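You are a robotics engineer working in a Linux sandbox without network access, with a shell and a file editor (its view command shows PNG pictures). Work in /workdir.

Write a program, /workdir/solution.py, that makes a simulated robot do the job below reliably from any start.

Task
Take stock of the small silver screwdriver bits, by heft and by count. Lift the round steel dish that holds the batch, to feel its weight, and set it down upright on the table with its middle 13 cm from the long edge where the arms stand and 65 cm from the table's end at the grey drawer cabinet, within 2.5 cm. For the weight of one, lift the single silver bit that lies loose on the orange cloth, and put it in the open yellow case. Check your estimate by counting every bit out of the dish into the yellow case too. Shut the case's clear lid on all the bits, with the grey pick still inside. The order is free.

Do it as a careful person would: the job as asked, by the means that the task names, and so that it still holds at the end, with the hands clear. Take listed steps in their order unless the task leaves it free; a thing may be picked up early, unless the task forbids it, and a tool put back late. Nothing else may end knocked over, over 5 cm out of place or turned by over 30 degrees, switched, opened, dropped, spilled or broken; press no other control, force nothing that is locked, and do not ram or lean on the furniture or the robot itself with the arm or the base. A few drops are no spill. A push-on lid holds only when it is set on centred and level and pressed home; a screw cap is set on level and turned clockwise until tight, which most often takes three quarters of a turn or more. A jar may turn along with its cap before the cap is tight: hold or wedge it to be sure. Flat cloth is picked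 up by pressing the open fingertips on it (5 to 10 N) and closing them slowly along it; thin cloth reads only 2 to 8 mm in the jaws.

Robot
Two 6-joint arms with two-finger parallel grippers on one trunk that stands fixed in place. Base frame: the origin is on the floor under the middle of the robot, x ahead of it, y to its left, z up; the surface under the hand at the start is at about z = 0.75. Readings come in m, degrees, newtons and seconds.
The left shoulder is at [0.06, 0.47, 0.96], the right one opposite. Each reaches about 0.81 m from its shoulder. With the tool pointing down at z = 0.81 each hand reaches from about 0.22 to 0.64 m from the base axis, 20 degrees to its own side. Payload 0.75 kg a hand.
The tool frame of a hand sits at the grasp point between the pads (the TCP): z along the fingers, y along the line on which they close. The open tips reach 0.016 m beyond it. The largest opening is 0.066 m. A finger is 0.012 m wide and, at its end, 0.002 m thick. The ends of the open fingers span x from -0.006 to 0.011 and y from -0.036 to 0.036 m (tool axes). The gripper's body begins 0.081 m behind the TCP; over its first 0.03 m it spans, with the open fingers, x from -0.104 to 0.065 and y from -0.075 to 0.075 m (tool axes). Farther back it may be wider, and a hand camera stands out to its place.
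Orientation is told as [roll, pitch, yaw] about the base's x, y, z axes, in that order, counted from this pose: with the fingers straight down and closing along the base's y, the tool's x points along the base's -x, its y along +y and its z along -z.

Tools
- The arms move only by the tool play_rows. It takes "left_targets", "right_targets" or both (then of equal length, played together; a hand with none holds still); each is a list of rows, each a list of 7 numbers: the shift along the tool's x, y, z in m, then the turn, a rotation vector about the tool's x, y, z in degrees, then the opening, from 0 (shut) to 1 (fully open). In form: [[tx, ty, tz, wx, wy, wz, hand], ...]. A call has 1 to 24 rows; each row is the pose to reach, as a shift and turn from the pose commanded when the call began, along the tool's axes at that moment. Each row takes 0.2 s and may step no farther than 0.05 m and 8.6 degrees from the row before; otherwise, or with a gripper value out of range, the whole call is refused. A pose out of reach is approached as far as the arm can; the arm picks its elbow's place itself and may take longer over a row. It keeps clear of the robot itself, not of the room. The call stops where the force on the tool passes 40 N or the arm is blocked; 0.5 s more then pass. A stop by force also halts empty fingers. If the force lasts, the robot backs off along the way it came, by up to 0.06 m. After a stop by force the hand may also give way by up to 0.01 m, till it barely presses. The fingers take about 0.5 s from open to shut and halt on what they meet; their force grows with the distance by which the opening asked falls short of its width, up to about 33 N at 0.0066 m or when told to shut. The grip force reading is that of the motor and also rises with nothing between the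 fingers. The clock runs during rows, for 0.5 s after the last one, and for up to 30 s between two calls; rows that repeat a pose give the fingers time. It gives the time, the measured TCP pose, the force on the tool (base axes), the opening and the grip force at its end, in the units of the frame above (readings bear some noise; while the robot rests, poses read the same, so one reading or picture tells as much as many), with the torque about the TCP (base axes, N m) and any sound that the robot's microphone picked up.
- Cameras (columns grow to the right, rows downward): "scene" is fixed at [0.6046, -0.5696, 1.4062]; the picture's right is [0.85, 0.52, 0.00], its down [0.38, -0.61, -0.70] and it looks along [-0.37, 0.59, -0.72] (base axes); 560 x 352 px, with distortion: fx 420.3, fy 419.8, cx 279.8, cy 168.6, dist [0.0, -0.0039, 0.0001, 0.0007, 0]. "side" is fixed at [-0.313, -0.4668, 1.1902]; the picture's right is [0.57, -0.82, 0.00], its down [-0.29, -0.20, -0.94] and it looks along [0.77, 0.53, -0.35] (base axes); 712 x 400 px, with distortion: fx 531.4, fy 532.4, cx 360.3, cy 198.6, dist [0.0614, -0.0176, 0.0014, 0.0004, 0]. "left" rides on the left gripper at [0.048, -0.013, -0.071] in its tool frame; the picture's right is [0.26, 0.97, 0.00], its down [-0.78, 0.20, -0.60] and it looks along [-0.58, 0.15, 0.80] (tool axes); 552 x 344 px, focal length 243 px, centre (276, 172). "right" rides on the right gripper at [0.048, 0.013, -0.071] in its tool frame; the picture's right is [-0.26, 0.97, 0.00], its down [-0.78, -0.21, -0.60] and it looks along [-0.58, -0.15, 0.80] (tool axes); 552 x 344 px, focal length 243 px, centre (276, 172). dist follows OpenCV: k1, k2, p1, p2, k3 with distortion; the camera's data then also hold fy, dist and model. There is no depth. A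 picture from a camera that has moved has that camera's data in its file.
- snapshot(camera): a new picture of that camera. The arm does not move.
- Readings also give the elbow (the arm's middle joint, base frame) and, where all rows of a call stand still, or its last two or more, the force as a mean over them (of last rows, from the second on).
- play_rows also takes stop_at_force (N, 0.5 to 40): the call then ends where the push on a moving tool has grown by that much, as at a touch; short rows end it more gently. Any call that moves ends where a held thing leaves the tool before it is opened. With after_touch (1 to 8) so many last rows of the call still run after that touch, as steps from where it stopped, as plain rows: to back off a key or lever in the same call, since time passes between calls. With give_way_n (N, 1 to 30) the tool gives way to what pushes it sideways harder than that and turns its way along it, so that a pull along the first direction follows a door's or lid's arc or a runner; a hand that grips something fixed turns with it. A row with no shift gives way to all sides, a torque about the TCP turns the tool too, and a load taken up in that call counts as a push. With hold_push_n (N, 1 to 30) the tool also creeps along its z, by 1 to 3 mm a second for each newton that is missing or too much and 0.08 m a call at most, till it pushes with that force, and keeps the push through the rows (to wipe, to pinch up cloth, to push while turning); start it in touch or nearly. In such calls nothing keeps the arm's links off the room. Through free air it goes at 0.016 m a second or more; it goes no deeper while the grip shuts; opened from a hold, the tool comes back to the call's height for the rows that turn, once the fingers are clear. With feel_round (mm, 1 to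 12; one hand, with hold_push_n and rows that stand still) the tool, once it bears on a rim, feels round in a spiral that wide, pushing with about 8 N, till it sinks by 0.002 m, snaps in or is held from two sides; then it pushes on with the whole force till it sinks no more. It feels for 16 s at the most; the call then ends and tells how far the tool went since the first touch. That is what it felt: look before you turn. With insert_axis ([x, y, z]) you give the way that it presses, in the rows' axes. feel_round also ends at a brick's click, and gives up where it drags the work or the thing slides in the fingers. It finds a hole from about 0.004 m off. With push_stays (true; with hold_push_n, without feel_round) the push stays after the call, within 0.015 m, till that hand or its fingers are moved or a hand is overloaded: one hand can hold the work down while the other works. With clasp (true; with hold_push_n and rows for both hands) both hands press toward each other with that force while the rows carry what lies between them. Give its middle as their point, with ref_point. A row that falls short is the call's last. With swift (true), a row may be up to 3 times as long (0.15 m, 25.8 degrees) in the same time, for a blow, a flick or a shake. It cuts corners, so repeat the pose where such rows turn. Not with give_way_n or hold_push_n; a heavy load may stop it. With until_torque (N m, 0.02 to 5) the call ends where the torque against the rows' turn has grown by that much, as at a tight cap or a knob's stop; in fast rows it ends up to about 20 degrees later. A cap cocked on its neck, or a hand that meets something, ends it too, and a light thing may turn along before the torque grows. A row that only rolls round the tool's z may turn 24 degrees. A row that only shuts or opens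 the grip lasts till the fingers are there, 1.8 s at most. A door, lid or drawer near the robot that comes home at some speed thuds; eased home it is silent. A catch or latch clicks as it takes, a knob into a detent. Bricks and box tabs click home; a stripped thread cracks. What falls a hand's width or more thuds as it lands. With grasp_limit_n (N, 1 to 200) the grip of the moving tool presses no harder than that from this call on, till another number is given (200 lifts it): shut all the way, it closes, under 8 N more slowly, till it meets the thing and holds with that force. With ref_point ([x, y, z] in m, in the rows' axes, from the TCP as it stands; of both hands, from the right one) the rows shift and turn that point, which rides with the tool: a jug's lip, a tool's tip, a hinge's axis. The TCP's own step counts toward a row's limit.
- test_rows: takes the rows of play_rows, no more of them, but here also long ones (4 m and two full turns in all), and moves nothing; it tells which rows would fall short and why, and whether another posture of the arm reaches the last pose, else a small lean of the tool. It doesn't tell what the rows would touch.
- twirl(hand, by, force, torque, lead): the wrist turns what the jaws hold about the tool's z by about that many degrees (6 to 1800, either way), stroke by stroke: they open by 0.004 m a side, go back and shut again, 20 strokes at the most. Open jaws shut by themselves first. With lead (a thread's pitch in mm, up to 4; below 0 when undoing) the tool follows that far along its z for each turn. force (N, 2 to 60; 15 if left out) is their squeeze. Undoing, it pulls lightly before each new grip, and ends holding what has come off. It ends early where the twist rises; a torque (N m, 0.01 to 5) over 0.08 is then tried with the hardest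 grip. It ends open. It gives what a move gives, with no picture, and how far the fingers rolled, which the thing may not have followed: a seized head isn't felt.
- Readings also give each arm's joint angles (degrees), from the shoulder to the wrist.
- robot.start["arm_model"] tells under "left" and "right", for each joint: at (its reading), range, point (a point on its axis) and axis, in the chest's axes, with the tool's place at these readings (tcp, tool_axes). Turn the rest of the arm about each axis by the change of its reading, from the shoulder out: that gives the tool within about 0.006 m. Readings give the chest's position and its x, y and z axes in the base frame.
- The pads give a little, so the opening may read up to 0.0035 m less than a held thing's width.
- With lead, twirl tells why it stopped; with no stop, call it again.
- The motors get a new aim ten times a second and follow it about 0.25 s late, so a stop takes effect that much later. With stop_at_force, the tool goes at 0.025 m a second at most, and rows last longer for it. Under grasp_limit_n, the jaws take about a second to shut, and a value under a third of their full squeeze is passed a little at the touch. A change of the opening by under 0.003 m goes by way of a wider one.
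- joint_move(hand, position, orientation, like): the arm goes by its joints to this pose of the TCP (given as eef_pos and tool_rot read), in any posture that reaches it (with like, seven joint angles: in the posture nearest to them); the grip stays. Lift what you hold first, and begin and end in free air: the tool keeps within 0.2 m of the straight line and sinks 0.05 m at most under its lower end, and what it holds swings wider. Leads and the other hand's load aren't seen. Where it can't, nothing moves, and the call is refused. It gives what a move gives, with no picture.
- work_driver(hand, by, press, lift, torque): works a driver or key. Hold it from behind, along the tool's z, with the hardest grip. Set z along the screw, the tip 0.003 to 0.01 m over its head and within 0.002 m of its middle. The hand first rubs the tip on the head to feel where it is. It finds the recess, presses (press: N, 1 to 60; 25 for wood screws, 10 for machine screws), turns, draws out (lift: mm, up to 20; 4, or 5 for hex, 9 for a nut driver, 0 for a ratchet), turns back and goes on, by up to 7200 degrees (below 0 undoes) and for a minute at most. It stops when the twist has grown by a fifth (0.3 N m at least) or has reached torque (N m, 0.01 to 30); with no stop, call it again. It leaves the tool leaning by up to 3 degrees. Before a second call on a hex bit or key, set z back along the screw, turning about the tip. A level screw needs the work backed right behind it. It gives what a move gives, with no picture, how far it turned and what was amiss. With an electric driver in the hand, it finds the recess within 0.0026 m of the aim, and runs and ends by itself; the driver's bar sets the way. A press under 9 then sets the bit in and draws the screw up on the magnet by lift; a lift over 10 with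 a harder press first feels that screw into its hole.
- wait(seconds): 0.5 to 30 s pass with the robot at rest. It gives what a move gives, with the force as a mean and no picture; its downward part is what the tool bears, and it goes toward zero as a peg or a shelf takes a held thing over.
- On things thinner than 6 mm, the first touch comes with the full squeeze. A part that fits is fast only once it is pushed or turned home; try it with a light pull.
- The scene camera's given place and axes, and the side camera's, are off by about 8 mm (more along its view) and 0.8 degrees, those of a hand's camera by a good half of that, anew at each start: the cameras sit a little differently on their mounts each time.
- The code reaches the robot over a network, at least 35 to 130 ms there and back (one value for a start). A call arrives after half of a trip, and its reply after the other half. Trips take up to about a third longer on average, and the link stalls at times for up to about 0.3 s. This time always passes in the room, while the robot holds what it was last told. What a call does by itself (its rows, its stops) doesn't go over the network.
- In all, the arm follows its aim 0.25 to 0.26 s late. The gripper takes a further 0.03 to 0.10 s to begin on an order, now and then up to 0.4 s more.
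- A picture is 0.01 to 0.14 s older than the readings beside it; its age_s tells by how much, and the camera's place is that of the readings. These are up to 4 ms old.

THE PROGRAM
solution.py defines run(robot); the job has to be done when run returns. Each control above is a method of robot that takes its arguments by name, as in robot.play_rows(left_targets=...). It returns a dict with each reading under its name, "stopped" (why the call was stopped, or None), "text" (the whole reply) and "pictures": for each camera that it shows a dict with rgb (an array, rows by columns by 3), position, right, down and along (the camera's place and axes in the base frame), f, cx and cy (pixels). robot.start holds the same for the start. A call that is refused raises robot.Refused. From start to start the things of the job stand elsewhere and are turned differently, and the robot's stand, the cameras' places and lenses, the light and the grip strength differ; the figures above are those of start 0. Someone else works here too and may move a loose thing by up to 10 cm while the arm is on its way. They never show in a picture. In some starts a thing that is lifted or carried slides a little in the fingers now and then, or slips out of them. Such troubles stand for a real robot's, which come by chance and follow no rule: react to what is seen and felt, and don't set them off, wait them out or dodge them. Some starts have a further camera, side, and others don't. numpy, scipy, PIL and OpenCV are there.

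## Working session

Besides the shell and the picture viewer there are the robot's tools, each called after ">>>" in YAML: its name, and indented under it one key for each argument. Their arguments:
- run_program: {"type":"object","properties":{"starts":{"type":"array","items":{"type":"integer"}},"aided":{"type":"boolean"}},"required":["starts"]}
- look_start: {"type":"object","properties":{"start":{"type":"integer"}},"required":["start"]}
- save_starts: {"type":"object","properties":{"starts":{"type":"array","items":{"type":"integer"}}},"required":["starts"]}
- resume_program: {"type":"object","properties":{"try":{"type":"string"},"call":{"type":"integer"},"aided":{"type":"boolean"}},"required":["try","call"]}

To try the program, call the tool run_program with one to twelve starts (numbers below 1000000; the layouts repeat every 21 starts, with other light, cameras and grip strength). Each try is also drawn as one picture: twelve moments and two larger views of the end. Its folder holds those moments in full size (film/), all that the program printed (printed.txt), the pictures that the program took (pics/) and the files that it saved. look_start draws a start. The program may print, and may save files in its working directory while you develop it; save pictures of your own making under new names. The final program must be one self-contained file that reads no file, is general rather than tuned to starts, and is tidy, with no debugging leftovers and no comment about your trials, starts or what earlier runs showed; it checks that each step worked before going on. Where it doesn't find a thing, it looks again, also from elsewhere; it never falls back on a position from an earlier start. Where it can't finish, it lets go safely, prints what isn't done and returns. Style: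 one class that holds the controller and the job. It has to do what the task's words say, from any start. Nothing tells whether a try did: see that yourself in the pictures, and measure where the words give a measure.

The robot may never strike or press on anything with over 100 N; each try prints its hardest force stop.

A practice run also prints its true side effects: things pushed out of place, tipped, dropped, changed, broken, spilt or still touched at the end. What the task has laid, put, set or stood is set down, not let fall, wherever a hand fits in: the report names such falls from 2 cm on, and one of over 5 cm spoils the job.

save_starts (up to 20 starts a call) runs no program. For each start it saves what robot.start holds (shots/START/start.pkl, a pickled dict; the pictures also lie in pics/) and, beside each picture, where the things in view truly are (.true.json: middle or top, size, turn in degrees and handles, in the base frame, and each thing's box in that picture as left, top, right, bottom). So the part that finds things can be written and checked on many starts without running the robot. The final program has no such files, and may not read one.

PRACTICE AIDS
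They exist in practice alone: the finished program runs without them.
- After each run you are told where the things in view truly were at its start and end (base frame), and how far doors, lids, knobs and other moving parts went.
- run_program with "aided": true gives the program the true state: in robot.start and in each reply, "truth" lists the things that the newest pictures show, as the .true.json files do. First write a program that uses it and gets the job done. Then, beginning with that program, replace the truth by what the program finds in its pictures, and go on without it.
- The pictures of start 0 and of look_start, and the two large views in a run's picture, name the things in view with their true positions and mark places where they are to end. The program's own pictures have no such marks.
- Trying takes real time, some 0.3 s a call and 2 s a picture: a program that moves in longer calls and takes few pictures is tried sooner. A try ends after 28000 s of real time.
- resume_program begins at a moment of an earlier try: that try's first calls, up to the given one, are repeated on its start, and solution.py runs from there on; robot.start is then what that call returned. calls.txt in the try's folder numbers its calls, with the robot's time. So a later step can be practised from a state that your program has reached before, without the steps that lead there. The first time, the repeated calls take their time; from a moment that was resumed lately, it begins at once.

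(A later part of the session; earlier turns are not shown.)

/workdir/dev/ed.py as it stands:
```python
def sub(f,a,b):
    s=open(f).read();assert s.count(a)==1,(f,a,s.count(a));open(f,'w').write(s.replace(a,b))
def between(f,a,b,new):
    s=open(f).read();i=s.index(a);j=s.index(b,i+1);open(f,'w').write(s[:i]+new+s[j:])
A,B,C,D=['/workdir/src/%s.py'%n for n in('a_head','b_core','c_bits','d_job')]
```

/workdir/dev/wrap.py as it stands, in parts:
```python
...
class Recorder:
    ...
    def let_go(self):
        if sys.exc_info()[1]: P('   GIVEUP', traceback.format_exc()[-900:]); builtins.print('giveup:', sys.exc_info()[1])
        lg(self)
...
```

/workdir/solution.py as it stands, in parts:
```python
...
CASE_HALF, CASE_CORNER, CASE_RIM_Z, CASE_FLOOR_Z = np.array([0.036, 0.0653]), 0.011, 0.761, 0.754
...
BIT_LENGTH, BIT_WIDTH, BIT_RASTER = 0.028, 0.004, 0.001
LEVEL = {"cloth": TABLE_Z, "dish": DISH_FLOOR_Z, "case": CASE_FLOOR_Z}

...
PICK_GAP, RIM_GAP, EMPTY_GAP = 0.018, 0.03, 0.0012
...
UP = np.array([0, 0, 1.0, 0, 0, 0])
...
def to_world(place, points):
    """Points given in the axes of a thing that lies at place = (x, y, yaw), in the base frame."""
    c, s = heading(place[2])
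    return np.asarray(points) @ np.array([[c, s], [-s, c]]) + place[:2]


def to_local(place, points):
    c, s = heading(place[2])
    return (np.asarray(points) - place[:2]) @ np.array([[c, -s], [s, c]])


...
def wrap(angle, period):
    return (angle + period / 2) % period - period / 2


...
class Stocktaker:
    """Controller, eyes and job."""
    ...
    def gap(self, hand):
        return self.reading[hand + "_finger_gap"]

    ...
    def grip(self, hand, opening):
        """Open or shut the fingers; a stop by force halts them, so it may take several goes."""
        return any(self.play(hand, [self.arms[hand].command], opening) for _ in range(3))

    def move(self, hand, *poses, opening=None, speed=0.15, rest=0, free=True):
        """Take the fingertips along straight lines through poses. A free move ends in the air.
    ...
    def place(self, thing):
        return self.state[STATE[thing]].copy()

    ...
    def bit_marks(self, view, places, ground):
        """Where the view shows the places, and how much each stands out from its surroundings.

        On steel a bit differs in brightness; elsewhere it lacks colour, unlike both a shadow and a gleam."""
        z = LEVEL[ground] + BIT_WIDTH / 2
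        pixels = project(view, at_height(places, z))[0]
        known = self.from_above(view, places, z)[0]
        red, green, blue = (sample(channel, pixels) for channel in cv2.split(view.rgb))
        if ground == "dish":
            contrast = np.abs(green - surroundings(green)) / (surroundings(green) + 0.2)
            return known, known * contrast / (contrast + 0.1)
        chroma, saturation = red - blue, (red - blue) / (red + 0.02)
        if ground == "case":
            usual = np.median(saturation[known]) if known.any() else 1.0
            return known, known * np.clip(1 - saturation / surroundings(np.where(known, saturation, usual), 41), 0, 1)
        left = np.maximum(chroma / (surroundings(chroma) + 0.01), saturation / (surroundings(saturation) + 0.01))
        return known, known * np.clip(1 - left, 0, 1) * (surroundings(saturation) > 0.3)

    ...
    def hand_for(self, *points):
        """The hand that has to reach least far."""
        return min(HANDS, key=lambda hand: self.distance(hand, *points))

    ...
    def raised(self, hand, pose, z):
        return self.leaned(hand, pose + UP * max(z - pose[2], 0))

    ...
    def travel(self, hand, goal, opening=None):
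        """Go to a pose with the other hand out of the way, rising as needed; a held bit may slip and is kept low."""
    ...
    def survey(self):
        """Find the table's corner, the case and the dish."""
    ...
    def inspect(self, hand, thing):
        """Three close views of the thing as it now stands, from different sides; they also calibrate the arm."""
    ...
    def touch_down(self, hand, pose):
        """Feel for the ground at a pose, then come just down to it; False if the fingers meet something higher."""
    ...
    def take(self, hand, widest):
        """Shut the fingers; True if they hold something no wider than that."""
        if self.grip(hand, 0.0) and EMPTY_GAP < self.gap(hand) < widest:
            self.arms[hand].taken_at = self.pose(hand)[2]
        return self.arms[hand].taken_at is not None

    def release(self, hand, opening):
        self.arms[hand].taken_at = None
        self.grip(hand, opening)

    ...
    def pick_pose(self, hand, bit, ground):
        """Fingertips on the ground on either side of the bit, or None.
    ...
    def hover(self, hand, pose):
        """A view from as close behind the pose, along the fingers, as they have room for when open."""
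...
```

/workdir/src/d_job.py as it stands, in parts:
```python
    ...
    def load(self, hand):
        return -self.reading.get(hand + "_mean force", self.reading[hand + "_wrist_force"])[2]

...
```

>>> run_program:
  starts: [76,77,78,79,80,81,82,83,84,85,86,88]

```text
start 76: the program ran to its end; ended at 250 s after 153 calls; force stops 0; side effects: none; picture: runs/024_start76/film.png
truly, at the start (base frame, m): steel parts dish middle [0.38, -0.15, 0.771], turned -90.0 degrees; orange work table top [0.69, 0.472, 0.75], turned -90.0 degrees; driver bit middle [0.316, 0.07, 0.752], turned -90.0 degrees; yellow bit case middle [0.399, 0.04, 0.756], turned -90.0 degrees; driver bit middle [0.396, -0.135, 0.766], turned -90.0 degrees; driver bit middle [0.366, -0.165, 0.766], turned -90.0 degrees; bit case lid middle [0.465, 0.04, 0.786], turned to 125.3 degrees (shut 0.0, open 180.0); plastic opening pick middle [0.393, 0.081, 0.755], turned -90.0 degrees; hair dryer cord middle [0.626, 0.208, 0.756]; blue parts tray middle [0.62, -0.17, 0.759], turned -87.0 degrees; dusting brush middle [0.644, -0.37, 0.754], turned -6.0 degrees
truly, at the end (base frame, m): steel parts dish middle [0.374, 0.201, 0.771], turned -83.0 degrees; orange work table top [0.69, 0.472, 0.75], turned -90.0 degrees; driver bit middle [0.384, 0.011, 0.756], turned 5.0 degrees; yellow bit case middle [0.392, 0.039, 0.756], turned -88.0 degrees; driver bit middle [0.382, -0.009, 0.756], turned 2.0 degrees; driver bit middle [0.412, -0.014, 0.756], turned 3.0 degrees; bit case lid middle [0.393, 0.039, 0.766], turned to -0.0 degrees (shut 0.0, open 180.0); plastic opening pick middle [0.384, 0.078, 0.755], turned -88.0 degrees; dusting brush middle [0.644, -0.37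, 0.754], turned -6.0 degrees
truly, parts that move: bit case lid turns from 0 (shut) to 180 (open) degrees: 125.3 at the start, -0 to 125.7 on the way, -0 at the end; dryer heat switch slides from 0 (shut) to 9 (open) mm: -0 at the start, -0 to -0 on the way, -0 at the end; dryer power switch slides from 0 (shut) to 9 (open) mm: -0 at the start, -0 to -0 on the way, -0 at the end; socket box switch turns from -12 (shut) to 12 (open) degrees: 12 at the start, 12 to 12 on the way, 12 at the end
One bit weighs 0.1 N; the joints tell no finer than about 1 N.
The dish with its batch weighs about 3.3 N.
By count the batch is 2 bits; 3 bits in all are seen in the case.

start 77: the program ran to its end; ended at 344 s after 214 calls; force stops 0; side effects: none; picture: runs/024_start77/film.png
truly, at the start (base frame, m): steel parts dish middle [0.33, -0.25, 0.771], turned -90.0 degrees; driver bit middle [0.266, -0.03, 0.752], turned -90.0 degrees; yellow bit case middle [0.349, -0.06, 0.756], turned -90.0 degrees; driver bit middle [0.346, -0.235, 0.766], turned -90.0 degrees; driver bit middle [0.316, -0.265, 0.766], turned -90.0 degrees; bit case lid middle [0.415, -0.06, 0.786], turned to 125.3 degrees (shut 0.0, open 180.0); plastic opening pick middle [0.343, -0.019, 0.755], turned -90.0 degrees; blue parts tray middle [0.57, -0.27, 0.759], turned -87.0 degrees; hair dryer cord middle [0.576, 0.108, 0.756]; dusting brush middle [0.594, -0.469, 0.754], turned -6.0 degrees; spare hard drive middle [0.73, -0.27, 0.753], turned -82.0 degrees; spare memory module middle [0.73, -0.39, 0.752], turned -102.0 degrees
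truly, at the end (base frame, m): steel parts dish middle [0.32, 0.092, 0.771], turned -105.0 degrees; driver bit middle [0.339, -0.094, 0.756], turned -180.0 degrees; yellow bit case middle [0.348, -0.066, 0.756], turned -90.0 degrees; driver bit middle [0.333, -0.116, 0.756], turned -180.0 degrees; driver bit middle [0.365, -0.119, 0.756], turned 179.0 degrees; bit case lid middle [0.349, -0.066, 0.766], turned to 0.0 degrees (shut 0.0, open 180.0); hair dryer middle [0.595, 0.531, 0.792], turned -99.0 degrees; dusting brush middle [0.594, -0.469, 0.754], turned -6.0 degrees; blue parts tray middle [0.57, -0.27, 0.759], turned -87.0 degrees
truly, parts that move: bit case lid turns from 0 (shut) to 180 (open) degrees: 125.3 at the start, 0 to 125.4 on the way, 0 at the end; dryer heat switch slides from 0 (shut) to 9 (open) mm: -0 at the start, -0 to -0 on the way, -0 at the end; dryer power switch slides from 0 (shut) to 9 (open) mm: -0 at the start, -0 to -0 on the way, -0 at the end
One bit weighs 0.0 N; the joints tell no finer than about 1 N.
The dish with its batch weighs about 2.5 N.
By count the batch is 2 bits; 3 bits in all are seen in the case.

start 78: the program ran to its end; ended at 275 s after 162 calls; force stops 0; side effects: none; picture: runs/024_start78/film.png
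truly, at the start (base frame, m): steel parts dish middle [0.33, -0.1, 0.771], turned -90.0 degrees; driver bit middle [0.266, 0.12, 0.752], turned -90.0 degrees; yellow bit case middle [0.349, 0.09, 0.756], turned -90.0 degrees; driver bit middle [0.346, -0.085, 0.766], turned -90.0 degrees; driver bit middle [0.316, -0.115, 0.766], turned -90.0 degrees; bit case lid middle [0.415, 0.09, 0.786], turned to 125.3 degrees (shut 0.0, open 180.0); plastic opening pick middle [0.343, 0.131, 0.755], turned -90.0 degrees; hair dryer cord middle [0.576, 0.258, 0.756]; blue parts tray middle [0.57, -0.12, 0.759], turned -87.0 degrees; slim disc drive middle [0.73, 0.444, 0.777], turned -94.0 degrees; dryer power switch middle [0.576, 0.633, 0.808], slid to -0.0 (shut 0.0, open 0.009); dusting brush middle [0.594, -0.319, 0.754], turned -6.0 degrees; spare hard drive middle [0.73, -0.12, 0.753], turned -82.0 degrees; tweezers middle [0.747, 0.517, 0.774], turned -177.0 degrees
truly, at the end (base frame, m): steel parts dish middle [0.325, 0.25, 0.771], turned -89.0 degrees; driver bit middle [0.339, 0.057, 0.756], turned 4.0 degrees; yellow bit case middle [0.348, 0.087, 0.756], turned -89.0 degrees; driver bit middle [0.367, 0.036, 0.756], turned 1.0 degrees; driver bit middle [0.338, 0.038, 0.756], turned 0.0 degrees; bit case lid middle [0.349, 0.087, 0.766], turned to 0.0 degrees (shut 0.0, open 180.0); plastic opening pick middle [0.342, 0.13, 0.755], turned -89.0 degrees; dryer power switch middle [0.576, 0.633, 0.808], slid to -0.0 (shut 0.0, open 0.009); hair dryer cord middle [0.576, 0.258, 0.756]; dusting brush middle [0.594, -0.319, 0.754], turned -6.0 degrees
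truly, parts that move: bit case lid turns from 0 (shut) to 180 (open) degrees: 125.3 at the start, 0 to 125.6 on the way, 0 at the end; dryer power switch slides from 0 (shut) to 9 (open) mm: -0 at the start, -0 to -0 on the way, -0 at the end; dryer heat switch slides from 0 (shut) to 9 (open) mm: -0 at the start, -0 to -0 on the way, -0 at the end; socket box switch turns from -12 (shut) to 12 (open) degrees: 12 at the start, 12 to 12 on the way, 12 at the end
One bit weighs 0.5 N; the joints tell no finer than about 1 N.
The dish with its batch weighs about 3.2 N.
By count the batch is 2 bits; 3 bits in all are seen in the case.

start 79: the program ran to its end; ended at 252 s after 156 calls; force stops 0; side effects: none; picture: runs/024_start79/film.png
truly, at the start (base frame, m): steel parts dish middle [0.33, -0.1, 0.771], turned -90.0 degrees; driver bit middle [0.266, 0.12, 0.752], turned -90.0 degrees; yellow bit case middle [0.349, 0.09, 0.756], turned -90.0 degrees; driver bit middle [0.346, -0.085, 0.766], turned -90.0 degrees; driver bit middle [0.316, -0.115, 0.766], turned -90.0 degrees; bit case lid middle [0.415, 0.09, 0.786], turned to 125.3 degrees (shut 0.0, open 180.0); plastic opening pick middle [0.343, 0.131, 0.755], turned -90.0 degrees; hair dryer cord middle [0.576, 0.258, 0.756]; blue parts tray middle [0.57, -0.12, 0.759], turned -87.0 degrees
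truly, at the end (base frame, m): steel parts dish middle [0.324, 0.249, 0.771], turned -85.0 degrees; driver bit middle [0.337, 0.061, 0.756], turned -6.0 degrees; yellow bit case middle [0.348, 0.087, 0.756], turned -90.0 degrees; driver bit middle [0.335, 0.042, 0.756], turned 0.0 degrees; driver bit middle [0.363, 0.039, 0.756], turned 0.0 degrees; bit case lid middle [0.349, 0.087, 0.766], turned to 0.1 degrees (shut 0.0, open 180.0); plastic opening pick middle [0.343, 0.131, 0.755], turned -91.0 degrees; dryer power switch middle [0.576, 0.633, 0.808], slid to -0.0 (shut 0.0, open 0.009); hair dryer cord middle [0.576, 0.258, 0.756]; dusting brush middle [0.594, -0.319, 0.754], turned -6.0 degrees
truly, parts that move: bit case lid turns from 0 (shut) to 180 (open) degrees: 125.3 at the start, 0.1 to 125.8 on the way, 0.1 at the end; dryer power switch slides from 0 (shut) to 9 (open) mm: -0 at the start, -0 to -0 on the way, -0 at the end; dryer heat switch slides from 0 (shut) to 9 (open) mm: -0 at the start, -0 to -0 on the way, -0 at the end; socket box switch turns from -12 (shut) to 12 (open) degrees: 12 at the start, 12 to 12 on the way, 12 at the end
One bit weighs 0.0 N; the joints tell no finer than about 1 N.
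The dish with its batch weighs about 3.0 N.
By count the batch is 2 bits; 3 bits in all are seen in the case.

start 80: the program ran to its end; ended at 263 s after 155 calls; force stops 0; side effects: none; picture: runs/024_start80/film.png
truly, at the start (base frame, m): steel parts dish middle [0.33, -0.15, 0.771], turned -90.0 degrees; orange work table top [0.64, 0.473, 0.75], turned -90.0 degrees; driver bit middle [0.266, 0.07, 0.752], turned -90.0 degrees; yellow bit case middle [0.349, 0.04, 0.756], turned -90.0 degrees; driver bit middle [0.346, -0.135, 0.766], turned -90.0 degrees; driver bit middle [0.316, -0.165, 0.766], turned -90.0 degrees; bit case lid middle [0.415, 0.04, 0.786], turned to 125.3 degrees (shut 0.0, open 180.0); plastic opening pick middle [0.343, 0.081, 0.755], turned -90.0 degrees; hair dryer cord middle [0.576, 0.208, 0.756]; blue parts tray middle [0.57, -0.17, 0.759], turned -87.0 degrees
truly, at the end (base frame, m): steel parts dish middle [0.325, 0.202, 0.771], turned -86.0 degrees; orange work table top [0.64, 0.473, 0.75], turned -90.0 degrees; driver bit middle [0.337, 0.018, 0.756], turned -1.0 degrees; yellow bit case middle [0.347, 0.043, 0.756], turned -90.0 degrees; driver bit middle [0.365, -0.009, 0.756], turned 1.0 degrees; driver bit middle [0.334, -0.004, 0.756], turned 0.0 degrees; bit case lid middle [0.348, 0.043, 0.766], turned to 0.0 degrees (shut 0.0, open 180.0); dryer heat switch middle [0.549, 0.587, 0.798], slid to -0.0 (shut 0.0, open 0.009); dryer power switch middle [0.576, 0.583, 0.808], slid to -0.0 (shut 0.0, open 0.009); dusting brush middle [0.594, -0.369, 0.754], turned -6.0 degrees; plastic opening pick middle [0.341, 0.086, 0.755], turned -89.0 degrees; hair dryer cord middle [0.576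, 0.208, 0.756]; hair dryer middle [0.595, 0.631, 0.792], turned -99.0 degrees
truly, parts that move: bit case lid turns from 0 (shut) to 180 (open) degrees: 125.3 at the start, 0 to 125.9 on the way, 0 at the end; dryer heat switch slides from 0 (shut) to 9 (open) mm: -0 at the start, -0 to -0 on the way, -0 at the end; dryer power switch slides from 0 (shut) to 9 (open) mm: -0 at the start, -0 to -0 on the way, -0 at the end; socket box switch turns from -12 (shut) to 12 (open) degrees: 12 at the start, 12 to 12 on the way, 12 at the end
One bit weighs 0.1 N; the joints tell no finer than about 1 N.
The dish with its batch weighs about 2.6 N.
By count the batch is 2 bits; 3 bits in all are seen in the case.

start 81: the program ran to its end; ended at 372 s after 219 calls; force stops 1, the hardest at 40 N; side effects: none; picture: runs/024_start81/film.png
truly, at the start (base frame, m): steel parts dish middle [0.38, -0.25, 0.771], turned -90.0 degrees; orange work table top [0.69, 0.372, 0.75], turned -90.0 degrees; driver bit middle [0.316, -0.03, 0.752], turned -90.0 degrees; yellow bit case middle [0.399, -0.06, 0.756], turned -90.0 degrees; driver bit middle [0.396, -0.235, 0.766], turned -90.0 degrees; driver bit middle [0.366, -0.265, 0.766], turned -90.0 degrees; bit case lid middle [0.465, -0.06, 0.786], turned to 125.3 degrees (shut 0.0, open 180.0); blue parts tray middle [0.62, -0.27, 0.759], turned -87.0 degrees; plastic opening pick middle [0.393, -0.019, 0.755], turned -90.0 degrees; dusting brush middle [0.644, -0.47, 0.754], turned -6.0 degrees; spare hard drive middle [0.78, -0.27, 0.753], turned -82.0 degrees; spare memory module middle [0.78, -0.39, 0.752], turned -102.0 degrees
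truly, at the end (base frame, m): steel parts dish middle [0.37, 0.103, 0.771], turned -99.0 degrees; driver bit middle [0.383, -0.087, 0.756], turned 179.0 degrees; yellow bit case middle [0.396, -0.062, 0.756], turned -91.0 degrees; driver bit middle [0.386, -0.111, 0.756], turned 177.0 degrees; driver bit middle [0.409, -0.115, 0.756], turned 180.0 degrees; bit case lid middle [0.397, -0.062, 0.766], turned to 0.0 degrees (shut 0.0, open 180.0); dryer heat switch middle [0.599, 0.487, 0.798], slid to -0.0 (shut 0.0, open 0.009); blue parts tray middle [0.62, -0.27, 0.759], turned -87.0 degrees; dusting brush middle [0.644, -0.47, 0.754], turned -6.0 degrees; hair dryer middle [0.645, 0.531, 0.792], turned -99.0 degrees
truly, parts that move: bit case lid turns from 0 (shut) to 180 (open) degrees: 125.3 at the start, 0 to 125.4 on the way, 0 at the end; dryer heat switch slides from 0 (shut) to 9 (open) mm: -0 at the start, -0 to -0 on the way, -0 at the end; socket box switch turns from -12 (shut) to 12 (open) degrees: 12 at the start, 12 to 12 on the way, 12 at the end; dryer power switch slides from 0 (shut) to 9 (open) mm: -0 at the start, -0 to -0 on the way, -0 at the end
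One bit weighs 0.1 N; the joints tell no finer than about 1 N.
The dish with its batch weighs about 3.0 N.
By count the batch is 2 bits; 3 bits in all are seen in the case.

start 82: the program ran to its end; ended at 258 s after 160 calls; force stops 0; side effects: none; picture: runs/024_start82/film.png
truly, at the start (base frame, m): steel parts dish middle [0.38, -0.15, 0.771], turned -90.0 degrees; driver bit middle [0.316, 0.07, 0.752], turned -90.0 degrees; yellow bit case middle [0.399, 0.04, 0.756], turned -90.0 degrees; driver bit middle [0.396, -0.135, 0.766], turned -90.0 degrees; driver bit middle [0.366, -0.165, 0.766], turned -90.0 degrees; bit case lid middle [0.465, 0.04, 0.786], turned to 125.3 degrees (shut 0.0, open 180.0); plastic opening pick middle [0.393, 0.081, 0.755], turned -90.0 degrees; blue parts tray middle [0.62, -0.17, 0.759], turned -87.0 degrees; hair dryer cord middle [0.626, 0.208, 0.756]
truly, at the end (base frame, m): steel parts dish middle [0.376, 0.201, 0.771], turned -82.0 degrees; driver bit middle [0.384, 0.012, 0.756], turned 2.0 degrees; yellow bit case middle [0.393, 0.039, 0.756], turned -88.0 degrees; driver bit middle [0.384, -0.011, 0.756], turned 2.0 degrees; driver bit middle [0.412, -0.012, 0.756], turned 8.0 degrees; bit case lid middle [0.394, 0.039, 0.766], turned to 0.0 degrees (shut 0.0, open 180.0); plastic opening pick middle [0.386, 0.08, 0.755], turned -87.0 degrees
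truly, parts that move: bit case lid turns from 0 (shut) to 180 (open) degrees: 125.3 at the start, 0 to 125.6 on the way, 0 at the end; dryer power switch slides from 0 (shut) to 9 (open) mm: -0 at the start, -0 to -0 on the way, -0 at the end; dryer heat switch slides from 0 (shut) to 9 (open) mm: -0 at the start, -0 to -0 on the way, -0 at the end; socket box switch turns from -12 (shut) to 12 (open) degrees: 12 at the start, 12 to 12 on the way, 12 at the end
One bit weighs 0.1 N; the joints tell no finer than about 1 N.
The dish with its batch weighs about 1.4 N.
By count the batch is 2 bits; 3 bits in all are seen in the case.

start 83: the program ran to its end; ended at 294 s after 173 calls; force stops 0; side effects: none; picture: runs/024_start83/film.png
truly, at the start (base frame, m): steel parts dish middle [0.33, -0.1, 0.771], turned -90.0 degrees; driver bit middle [0.266, 0.12, 0.752], turned -90.0 degrees; yellow bit case middle [0.349, 0.09, 0.756], turned -90.0 degrees; driver bit middle [0.346, -0.085, 0.766], turned -90.0 degrees; driver bit middle [0.316, -0.115, 0.766], turned -90.0 degrees; bit case lid middle [0.415, 0.09, 0.786], turned to 125.3 degrees (shut 0.0, open 180.0); plastic opening pick middle [0.343, 0.131, 0.755], turned -90.0 degrees; hair dryer cord middle [0.576, 0.258, 0.756]; blue parts tray middle [0.57, -0.12, 0.759], turned -87.0 degrees
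truly, at the end (base frame, m): steel parts dish middle [0.323, 0.248, 0.771], turned -88.0 degrees; driver bit middle [0.339, 0.064, 0.756], turned 4.0 degrees; yellow bit case middle [0.348, 0.09, 0.756], turned -89.0 degrees; driver bit middle [0.342, 0.044, 0.756], turned 0.0 degrees; driver bit middle [0.365, 0.038, 0.756], turned 0.0 degrees; bit case lid middle [0.349, 0.09, 0.766], turned to 0.1 degrees (shut 0.0, open 180.0); plastic opening pick middle [0.342, 0.132, 0.755], turned -90.0 degrees; dusting brush middle [0.594, -0.319, 0.754], turned -6.0 degrees; hair dryer cord middle [0.576, 0.258, 0.756]
truly, parts that move: bit case lid turns from 0 (shut) to 180 (open) degrees: 125.3 at the start, 0.1 to 125.5 on the way, 0.1 at the end; dryer power switch slides from 0 (shut) to 9 (open) mm: -0 at the start, -0 to -0 on the way, -0 at the end; socket box switch turns from -12 (shut) to 12 (open) degrees: 12 at the start, 12 to 12 on the way, 12 at the end
One bit weighs 0.0 N; the joints tell no finer than about 1 N.
The dish with its batch weighs about 2.8 N.
By count the batch is 2 bits; 3 bits in all are seen in the case.

start 84: the program ran to its end; ended at 587 s after 343 calls; force stops 0; side effects: none; picture: runs/024_start84/film.png
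truly, at the start (base frame, m): steel parts dish middle [0.38, -0.25, 0.771], turned -90.0 degrees; orange work table top [0.69, 0.372, 0.75], turned -90.0 degrees; driver bit middle [0.316, -0.03, 0.752], turned -90.0 degrees; yellow bit case middle [0.399, -0.06, 0.756], turned -90.0 degrees; driver bit middle [0.396, -0.235, 0.766], turned -90.0 degrees; driver bit middle [0.366, -0.265, 0.766], turned -90.0 degrees; bit case lid middle [0.465, -0.06, 0.786], turned to 125.3 degrees (shut 0.0, open 180.0); plastic opening pick middle [0.393, -0.019, 0.755], turned -90.0 degrees; blue parts tray middle [0.62, -0.27, 0.759], turned -87.0 degrees; dusting brush middle [0.644, -0.47, 0.754], turned -6.0 degrees
truly, at the end (base frame, m): steel parts dish middle [0.371, 0.104, 0.771], turned -99.0 degrees; driver bit middle [0.376, -0.024, 0.763], turned -174.0 degrees; yellow bit case middle [0.397, -0.051, 0.756], turned -91.0 degrees; driver bit middle [0.39, -0.08, 0.756], turned -163.0 degrees; driver bit middle [0.382, -0.101, 0.756], turned 179.0 degrees; bit case lid middle [0.399, -0.051, 0.767], turned to 1.5 degrees (shut 0.0, open 180.0); dryer heat switch middle [0.599, 0.487, 0.798], slid to -0.0 (shut 0.0, open 0.009); blue parts tray middle [0.62, -0.27, 0.759], turned -87.0 degrees; dusting brush middle [0.644, -0.47, 0.754], turned -6.0 degrees; hair dryer middle [0.645, 0.531, 0.792], turned -99.0 degrees
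truly, parts that move: bit case lid turns from 0 (shut) to 180 (open) degrees: 125.3 at the start, 1.5 to 125.4 on the way, 1.5 at the end; dryer heat switch slides from 0 (shut) to 9 (open) mm: -0 at the start, -0 to -0 on the way, -0 at the end; socket box switch turns from -12 (shut) to 12 (open) degrees: 12 at the start, 12 to 12 on the way, 12 at the end; dryer power switch slides from 0 (shut) to 9 (open) mm: -0 at the start, -0 to -0 on the way, -0 at the end
One bit weighs 0.1 N; the joints tell no finer than about 1 N.
The dish with its batch weighs about 3.6 N.
By count the batch is 2 bits; 3 bits in all are seen in the case.
Not done: shutting the lid (its latch did not click).

start 85: the program ran to its end; ended at 250 s after 152 calls; force stops 0; side effects: none; picture: runs/024_start85/film.png
truly, at the start (base frame, m): steel parts dish middle [0.38, -0.15, 0.771], turned -90.0 degrees; orange work table top [0.69, 0.472, 0.75], turned -90.0 degrees; driver bit middle [0.316, 0.07, 0.752], turned -90.0 degrees; yellow bit case middle [0.399, 0.04, 0.756], turned -90.0 degrees; driver bit middle [0.396, -0.135, 0.766], turned -90.0 degrees; driver bit middle [0.366, -0.165, 0.766], turned -90.0 degrees; bit case lid middle [0.465, 0.04, 0.786], turned to 125.3 degrees (shut 0.0, open 180.0); plastic opening pick middle [0.393, 0.081, 0.755], turned -90.0 degrees; blue parts tray middle [0.62, -0.17, 0.759], turned -87.0 degrees; hair dryer cord middle [0.626, 0.208, 0.756]
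truly, at the end (base frame, m): steel parts dish middle [0.378, 0.202, 0.771], turned -88.0 degrees; driver bit middle [0.385, 0.013, 0.756], turned 7.0 degrees; yellow bit case middle [0.395, 0.039, 0.756], turned -87.0 degrees; driver bit middle [0.415, -0.014, 0.756], turned 1.0 degrees; driver bit middle [0.386, -0.008, 0.756], turned 3.0 degrees; bit case lid middle [0.396, 0.039, 0.766], turned to 0.1 degrees (shut 0.0, open 180.0); dryer heat switch middle [0.599, 0.587, 0.798], slid to -0.0 (shut 0.0, open 0.009); dryer power switch middle [0.626, 0.583, 0.808], slid to -0.0 (shut 0.0, open 0.009); plastic opening pick middle [0.387, 0.083, 0.755], turned -88.0 degrees; dusting brush middle [0.644, -0.37, 0.754], turned -6.0 degrees
truly, parts that move: bit case lid turns from 0 (shut) to 180 (open) degrees: 125.3 at the start, 0.1 to 126.1 on the way, 0.1 at the end; dryer heat switch slides from 0 (shut) to 9 (open) mm: -0 at the start, -0 to -0 on the way, -0 at the end; dryer power switch slides from 0 (shut) to 9 (open) mm: -0 at the start, -0 to -0 on the way, -0 at the end; socket box switch turns from -12 (shut) to 12 (open) degrees: 12 at the start, 12 to 12 on the way, 12 at the end
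One bit weighs 0.0 N; the joints tell no finer than about 1 N.
The dish with its batch weighs about 3.3 N.
By count the batch is 2 bits; 3 bits in all are seen in the case.

start 86: the program ran to its end; ended at 257 s after 155 calls; force stops 0; side effects: none; picture: runs/024_start86/film.png
truly, at the start (base frame, m): steel parts dish middle [0.33, -0.15, 0.771], turned -90.0 degrees; orange work table top [0.64, 0.472, 0.75], turned -90.0 degrees; driver bit middle [0.266, 0.07, 0.752], turned -90.0 degrees; yellow bit case middle [0.349, 0.04, 0.756], turned -90.0 degrees; driver bit middle [0.346, -0.135, 0.766], turned -90.0 degrees; driver bit middle [0.316, -0.165, 0.766], turned -90.0 degrees; bit case lid middle [0.415, 0.04, 0.786], turned to 125.3 degrees (shut 0.0, open 180.0); plastic opening pick middle [0.343, 0.081, 0.755], turned -90.0 degrees; hair dryer cord middle [0.576, 0.208, 0.756]; blue parts tray middle [0.57, -0.17, 0.759], turned -87.0 degrees; dusting brush middle [0.594, -0.369, 0.754], turned -6.0 degrees
truly, at the end (base frame, m): steel parts dish middle [0.326, 0.199, 0.771], turned -84.0 degrees; orange work table top [0.64, 0.472, 0.75], turned -90.0 degrees; driver bit middle [0.335, 0.018, 0.756], turned 1.0 degrees; yellow bit case middle [0.346, 0.046, 0.756], turned -90.0 degrees; driver bit middle [0.364, -0.007, 0.756], turned -3.0 degrees; driver bit middle [0.332, -0.004, 0.756], turned -1.0 degrees; bit case lid middle [0.347, 0.046, 0.766], turned to 0.0 degrees (shut 0.0, open 180.0); dusting brush middle [0.594, -0.369, 0.754], turned -6.0 degrees; plastic opening pick middle [0.339, 0.084, 0.755], turned -89.0 degrees; hair dryer cord middle [0.576, 0.208, 0.756]; hair dryer middle [0.595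, 0.631, 0.792], turned -99.0 degrees
truly, parts that move: bit case lid turns from 0 (shut) to 180 (open) degrees: 125.3 at the start, 0 to 126.6 on the way, 0 at the end; dryer heat switch slides from 0 (shut) to 9 (open) mm: -0 at the start, -0 to -0 on the way, -0 at the end; dryer power switch slides from 0 (shut) to 9 (open) mm: -0 at the start, -0 to -0 on the way, -0 at the end; socket box switch turns from -12 (shut) to 12 (open) degrees: 12 at the start, 12 to 12 on the way, 12 at the end
One bit weighs 0.0 N; the joints tell no finer than about 1 N.
The dish with its batch weighs about 2.9 N.
By count the batch is 2 bits; 3 bits in all are seen in the case.

start 88: the program ran to its end; ended at 244 s after 154 calls; force stops 0; side effects: none; picture: runs/024_start88/film.png
truly, at the start (base frame, m): steel parts dish middle [0.38, -0.1, 0.771], turned -90.0 degrees; driver bit middle [0.316, 0.12, 0.752], turned -90.0 degrees; yellow bit case middle [0.399, 0.09, 0.756], turned -90.0 degrees; driver bit middle [0.396, -0.085, 0.766], turned -90.0 degrees; driver bit middle [0.366, -0.115, 0.766], turned -90.0 degrees; bit case lid middle [0.465, 0.09, 0.786], turned to 125.3 degrees (shut 0.0, open 180.0); plastic opening pick middle [0.393, 0.131, 0.755], turned -90.0 degrees; hair dryer cord middle [0.626, 0.258, 0.756]; blue parts tray middle [0.62, -0.12, 0.759], turned -87.0 degrees; dusting brush middle [0.644, -0.32, 0.754], turned -6.0 degrees
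truly, at the end (base frame, m): steel parts dish middle [0.38, 0.249, 0.771], turned -84.0 degrees; driver bit middle [0.387, 0.064, 0.756], turned 1.0 degrees; yellow bit case middle [0.395, 0.091, 0.756], turned -89.0 degrees; driver bit middle [0.384, 0.043, 0.756], turned 0.0 degrees; driver bit middle [0.414, 0.039, 0.756], turned 0.0 degrees; bit case lid middle [0.396, 0.091, 0.766], turned to 0.1 degrees (shut 0.0, open 180.0); plastic opening pick middle [0.389, 0.131, 0.755], turned -89.0 degrees; hair dryer cord middle [0.626, 0.258, 0.756]
truly, parts that move: bit case lid turns from 0 (shut) to 180 (open) degrees: 125.3 at the start, 0.1 to 125.6 on the way, 0.1 at the end; socket box switch turns from -12 (shut) to 12 (open) degrees: 12 at the start, 12 to 12 on the way, 12 at the end
One bit weighs 0.0 N; the joints tell no finer than about 1 N.
The dish with its batch weighs about 3.5 N.
By count the batch is 2 bits; 3 bits in all are seen in the case.
```

```bash
cd /workdir && cmp solution.py cache/final_v1.py && ls runs/024_start84 runs/024_start84/film && ls runs/024_start84/pics | grep -c png && grep -n -i -E "left the tool|stopped|click|thud" runs/024_start84/calls.txt | cut -c1-220 | head -20; sed -n 1,5p runs/024_start84/calls.txt | cut -c1-200
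```

```text
runs/024_start84:
calls.txt
film
film.png
pics
printed.txt
solution.py

runs/024_start84/film:
00_0s.png
01_24s.png
02_55s.png
03_82s.png
04_105s.png
05_133s.png
06_182s.png
07_232s.png
08_293s.png
09_362s.png
10_479s.png
11_587s.png
101
1 0.8 s play_rows
2 5.6 s play_rows
3 6.4 s play_rows
4 8.2 s play_rows
5 8.2 s snapshot
```

View /workdir/runs/024_start84/film.png

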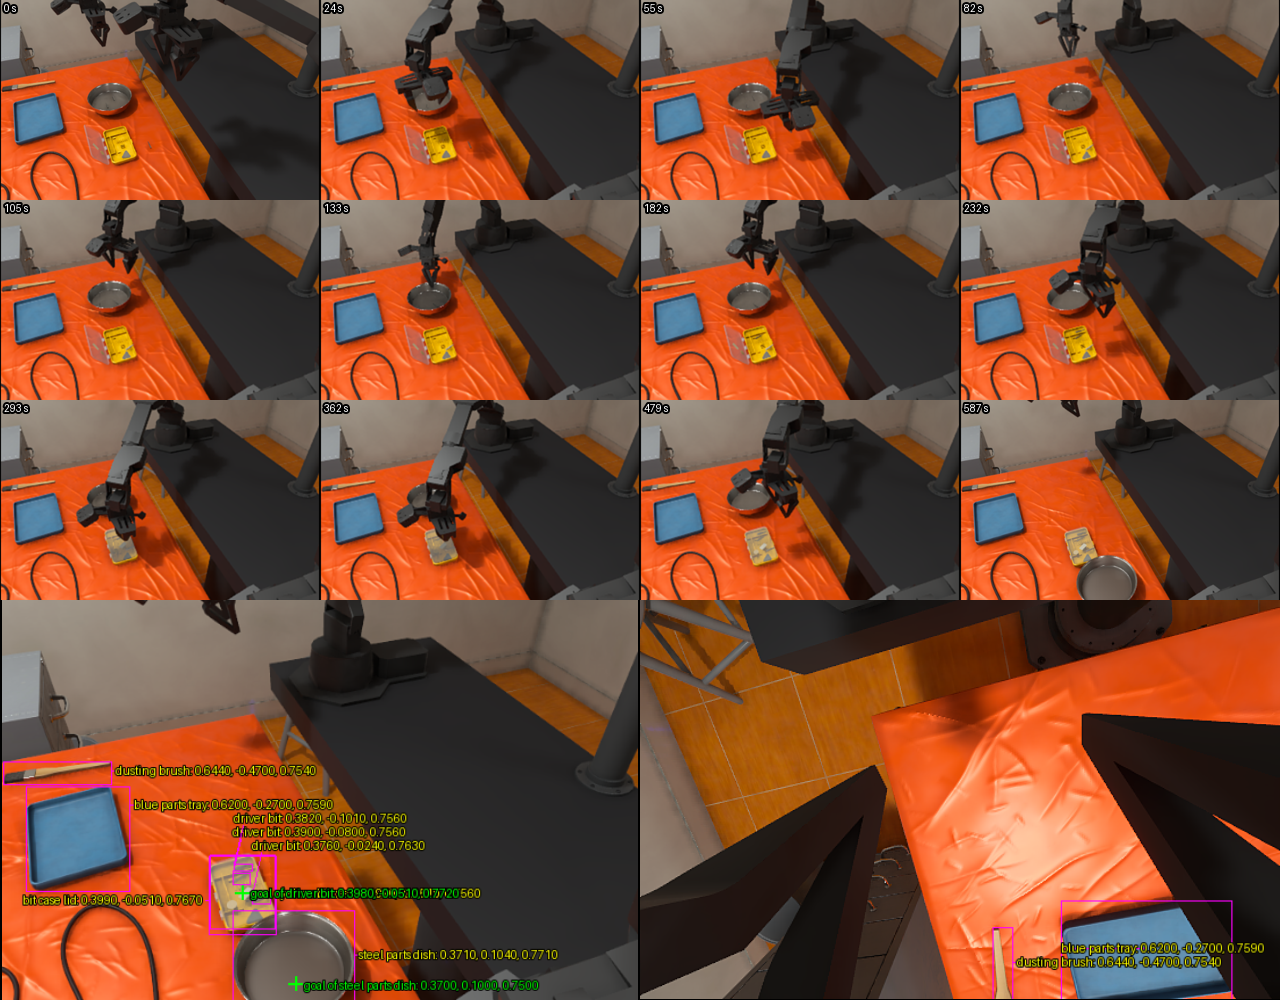

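```bash
cd /workdir && ls runs/024_start84/pics | grep png | tr '\n' ' ' | cut -c1-900; echo; sed -n 26,60p runs/024_start84/calls.txt | tr '\n' ';' | cut -c1-1200
```

```text
000_left.png 000_right.png 000_scene.png 000_side.png 006_right.png 007_left.png 010_right.png 012_right.png 015_right.png 017_right.png 020_right.png 022_right.png 025_right.png 027_right.png 030_right.png 049_right.png 052_right.png 054_right.png 058_right.png 061_right.png 063_right.png 078_right.png 081_right.png 083_right.png 086_right.png 088_right.png 107_right.png 109_right.png 112_right.png 114_right.png 128_right.png 134_right.png 137_right.png 139_right.png 141_right.png 144_right.png 146_right.png 148_right.png 160_right.png 166_right.png 168_right.png 171_right.png 173_right.png 175_right.png 177_right.png 180_right.png 182_right.png 184_right.png 186_right.png 198_right.png 200_right.png 202_right.png 204_right.png 206_right.png 209_right.png 220_right.png 222_right.png 224_right.png 226_right.png 229_right.png 231_right.png 242_right.png 244_right.png 246_right.png 248_rig

26 43.6 s play_rows;27 44.5 s play_rows;28 46.1 s play_rows;29 47.5 s play_rows;30 48.6 s play_rows;31 49.8 s play_rows;32 50.8 s play_rows;33 51.7 s play_rows;34 53.5 s play_rows;35 55.3 s play_rows;36 57.2 s play_rows;37 60.8 s play_rows;38 62.8 s play_rows;39 62.8 s snapshot;40 65.9 s play_rows;41 66.0 s snapshot;42 69.1 s play_rows;43 69.2 s snapshot;44 75.3 s play_rows;45 76.7 s play_rows;46 76.7 s snapshot;47 82.1 s play_rows;48 82.2 s snapshot;49 84.1 s play_rows;50 84.2 s snapshot;51 86.0 s play_rows;52 87.8 s play_rows;53 88.9 s play_rows;54 90.3 s play_rows;55 91.6 s play_rows;56 93.3 s play_rows;57 94.2 s play_rows;58 96.5 s play_rows;59 97.5 s play_rows;60 99.2 s play_rows;
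```

```bash
cd /workdir && python3 - <<'E'
import cv2,numpy as np
ims=[]
for n in ('049','052','054','137','139','141'):
    im=cv2.imread(f'runs/024_start84/pics/{n}_right.png');cv2.putText(im,n,(3,14),0,.5,(0,255,255),1);ims.append(im)
cv2.imwrite('view/a.png',np.vstack([np.hstack(ims[i:i+2]) for i in (0,2,4)]))
E
```

```text
(no output)
```

View /workdir/view/a.png

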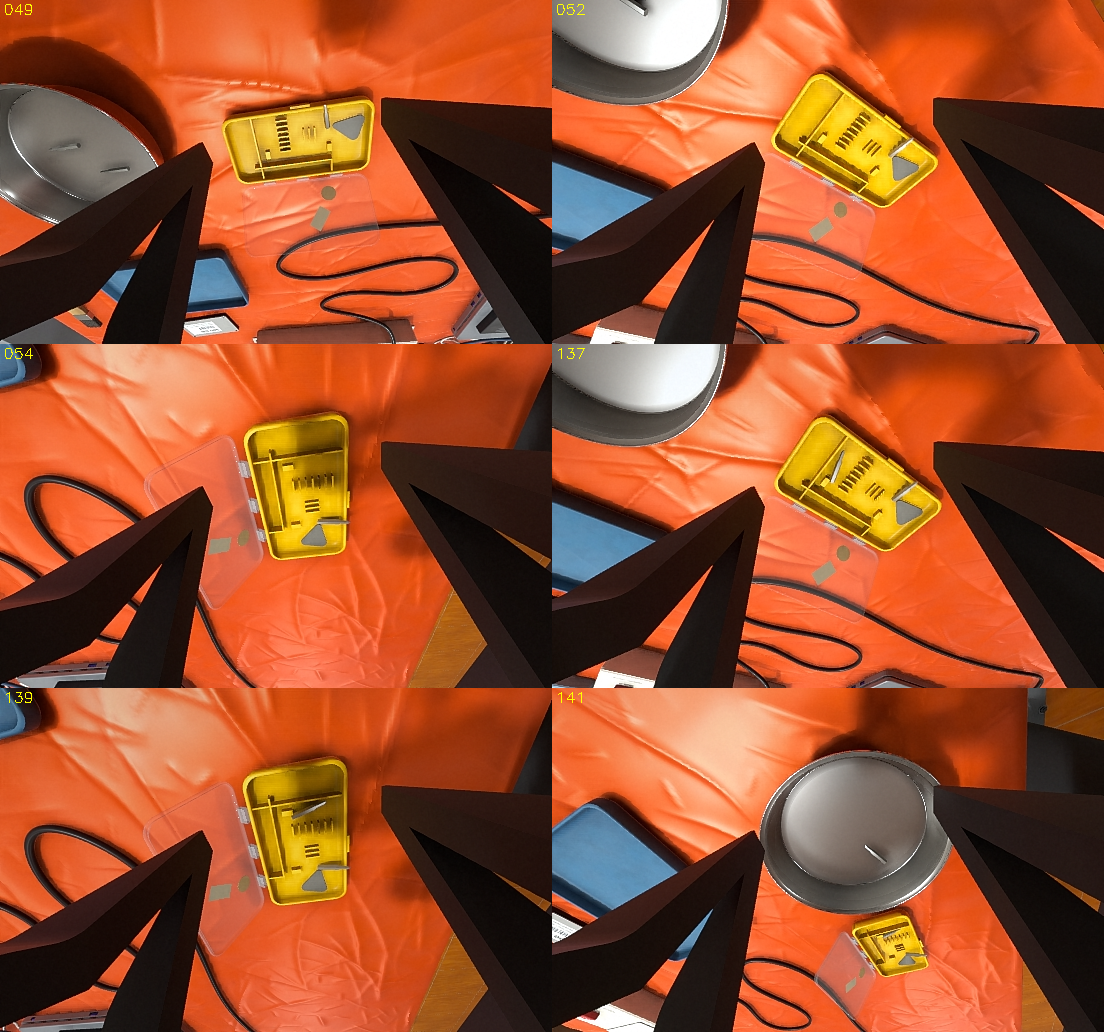

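```bash
cd /workdir && cat dev/wrap.py | cut -c1-220
```

```text
# ---- development recorder ----
import pickle, time, traceback, sys, builtins
np.set_printoptions(suppress=True, linewidth=200, precision=4)
class Recorder:
    def __init__(self, robot):
        self._robot = robot; self.start = robot.start; self.Refused = robot.Refused
        self.log = [('start', {}, robot.start, '')]; self.views = []
    def __getattr__(self, name):
        def call(**kw):
            r = getattr(self._robot, name)(**kw); self.log.append((name, kw, r, stack())); return r
        return call
def stack():
    f = sys._getframe(); out = []
    while f:
        n = f.f_code.co_name
        if hasattr(Stocktaker, n) and n not in ('work', 'attempt', 'play', 'move', 'follow', 'picture', 'look', 'learn'): out.append(n)
        f = f.f_back
    return '/'.join(out[::-1])
def run(robot):
    f = open('out.txt', 'w'); P = lambda *a: builtins.print(*a, file=f, flush=True)
    R = Recorder(robot); C = Stocktaker; mm = lambda v: (np.array(v) * 1e3).round(1).tolist()
    def hook(name, after):
        orig = getattr(C, name)
        def w(self, *a, **k):
            r = orig(self, *a, **k); after(self, r, a, k); return r
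        setattr(C, name, w)
    def truth(n): return [t for t in [l for l in R.log if l[0] in ('snapshot', 'start')][-1][2].get('truth', []) if n in t['name']]
    def on_learn(J, r, a, k):
        v = a[0]; s = ''
        for t, n in (('case', 'yellow'), ('dish', 'steel parts')):
            if t in v.found:
                s += f' {t} {mm(v.found[t][:2])}' + (' %.1f' % np.degrees(v.found[t][2]) if t == 'case' else '') + ' MOVED' * (t in v.moved)
                if truth(n): s += f' T{mm(truth(n)[0]["centre"][:2])}'
        P(len(R.log) - 1, stack(), v.hand[0], 'LOOK', s, ('table', mm(J.place('table')[:2]), round(float(np.degrees(J.place('table')[2])), 1), sorted(J.seen)) if 'table' in a[1] else '')
        d = {k: x for k, x in vars(v).items() if k not in ('rgb', 'masks', 'covariance', 'clear')}
        d.update(index=len(R.log) - 1, tag=stack(), all={t: J.place(t) for t in ('case', 'dish', 'table')}, mount=J.arms[v.hand].mount, mount_error=J.arms[v.hand].mount_error)
        R.views.append(d)
    def on_move(J, r, a, k):
        h = a[0]; e = J.pose(h) - a[-1]
        P(len(R.log) - 1, stack(), h[0], 't', J.reading['time_s'], 'to', mm(a[-1][:3]), np.round(a[-1][3:]).tolist(), 'err', mm(e[:3]), 'gap', J.gap(h), 'Fz', J.reading[h + '_wrist_force'][2], ('HOLD top %.3f' % max(p[2]
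    def on_bits(J, r, a, k): P('   BITS', stack(), [(*mm(b[:2]), round(np.degrees(b[2])), round(float(b[3]), 2)) for b in r[:6]], 'T', [mm(t['centre']) for t in truth('driver bit')])
    hook('learn', on_learn); hook('move', on_move)
    for n in ('bits_in_dish', 'bits_in_case', 'bits_on_cloth'): hook(n, on_bits)
    hook('take', lambda J, r, a, k: P('   TAKE', r, J.gap(a[0])))
    def on_play(J, r, a, k):
        if not r: P('   STOP', len(R.log) - 1, J.reading['stopped'], J.reading['text'][-200:].replace(chr(10), ' '))
    hook('play', on_play)
    lg = C.let_go
    def let_go(self):
        if sys.exc_info()[1]: P('   GIVEUP', traceback.format_exc()[-900:]); builtins.print('giveup:', sys.exc_info()[1])
        lg(self)
    C.let_go = let_go
    si = Slipped.__init__
    def slipped(self): P('   SLIPPED', len(R.log) - 1, R.log[-1][2]['stopped'], R.log[-1][2].get('heard')); builtins.print('slipped at', len(R.log) - 1, stack()); si(self)
    Slipped.__init__ = slipped
    try:
        (disturbed(R, P) if "disturbed" in globals() else C(R)).work()
    except Exception:
        traceback.print_exc()
    finally:
        pickle.dump(R.log, open('log.pkl', 'wb')); pickle.dump(R.views, open('views.pkl', 'wb'))
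```

```bash
cd /workdir && python3 - <<'E'
import pickle
L=pickle.load(open('runs/023_start7/log.pkl','rb'))
print([t for t in L[0][2]['truth'] if 'bit' in t['name']][:2])
E
```

```text
[{'name': 'driver bit', 'centre': [0.266, 0.07, 0.752], 'size': [0.028, 0.004, 0.005], 'yaw': -90.0, 'tilt': 30, 'foot_top_z': [0.749, 0.755]}, {'name': 'yellow bit case', 'centre': [0.349, 0.04, 0.756], 'size': [0.13, 0.074, 0.013], 'yaw': -90.0, 'tilt': 0, 'foot_top_z': [0.75, 0.763]}]
```

```bash
cd /workdir && python3 - <<'E'
exec(open('dev/ed.py').read())
sub(A,'"case": CASE_FLOOR_Z}','"case": CASE_FLOOR_Z, "rim": CASE_RIM_Z}')
sub(C,'if ground == "case":','if ground in ("case", "rim"):')
E
cat > dev/rim.py <<'E'

# ---- development harness: drop a bit near the case's rim again and again ----
def disturbed(R, P):
    rng = np.random.default_rng(int(abs(sum(R.start['left_eef_pos']) * 1e4)) + SALT)
    J = Stocktaker(R)
    def true_bit():
        T = [l for l in R.log if l[0] == 'snapshot'][-1][2]['truth']
        c = [t for t in T if 'yellow' in t['name']][0]; c = np.r_[c['centre'][:2], np.radians(c['yaw'] + 90)]
        B = [t for t in T if t['name'] == 'driver bit' and np.linalg.norm(t['centre'][:2] - c[:2]) < 0.115]
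        if not B: return None
        return np.r_[to_local(c, B[0]['centre'][:2]), wrap(np.radians(B[0]['yaw']) - c[2], np.pi), B[0]['centre'][2]], B[0]['foot_top_z']
    def work():
        J.survey(); h = J.hand_for(J.place('case')); J.inspect(h, 'case'); fails = 0
        for n in range(DROPS):
            t = true_bit()
            if t is None or fails > 1: break
            t = t[0]; case = J.place('case'); bit = np.r_[to_world(case, t[:2]), t[2] + case[2], 0.5]
            ground = 'cloth' if t[3] < 0.7545 else 'rim'
            pose = J.pick_pose(h, bit, ground)
            if pose is None: P('RIM nopose'); break
            J.hover(h, pose); J.grip(h, PICK_GAP)
            try:
                low = J.touch_down(h, pose); z = J.pose(h)[2]
                held = low and J.take(h, 0.0045)
                P('RIM take', ground, low, held, 'z %.4f' % z, 'gap', J.gap(h))
                if not held: J.release(h, 0.012)
                J.move(h, J.raised(h, pose, 0.79), speed=0.06)
                fails = 0 if held else fails + 1
                if held:
                    side = rng.choice(3, p=[0.6, 0.2, 0.2]); a = rng.uniform(-55, 55); d = 0.014 * np.cos(np.radians(a)) - rng.uniform(0.001, 0.011)
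                    u, v = [(-CASE_HALF[0] + d, rng.uniform(-0.05, 0.05)), (rng.uniform(-0.02, 0.01), CASE_HALF[1] - d), (rng.uniform(-0.02, 0.01), d - CASE_HALF[1])][side]
                    p = J.pick_pose(h, np.r_[to_world(case, [u, v]), case[2] + np.radians(a + 90 * (side > 0)), 0.5], 'rim')
                    p = p + UP * rng.uniform(0.004, 0.02)
                    J.travel(h, J.raised(h, p, 0.786)); J.move(h, p, speed=0.04, rest=1); J.release(h, 0.014); J.move(h, J.raised(h, p, 0.803))
            except Slipped: pass
            views = J.inspect(h, 'case'); t = true_bit()
            if t: P('RIM state', len(R.log) - 1, (t[0][:2] * 1e3).round(), round(np.degrees(t[0][2])), t[0][3], t[1])
        J.let_go()
    return SimpleNamespace(work=work)
E
(cat src/*.py dev/wrap.py dev/rim.py; echo "SALT, DROPS = 1, 12") > solution.py
```

```text
(no output)
```

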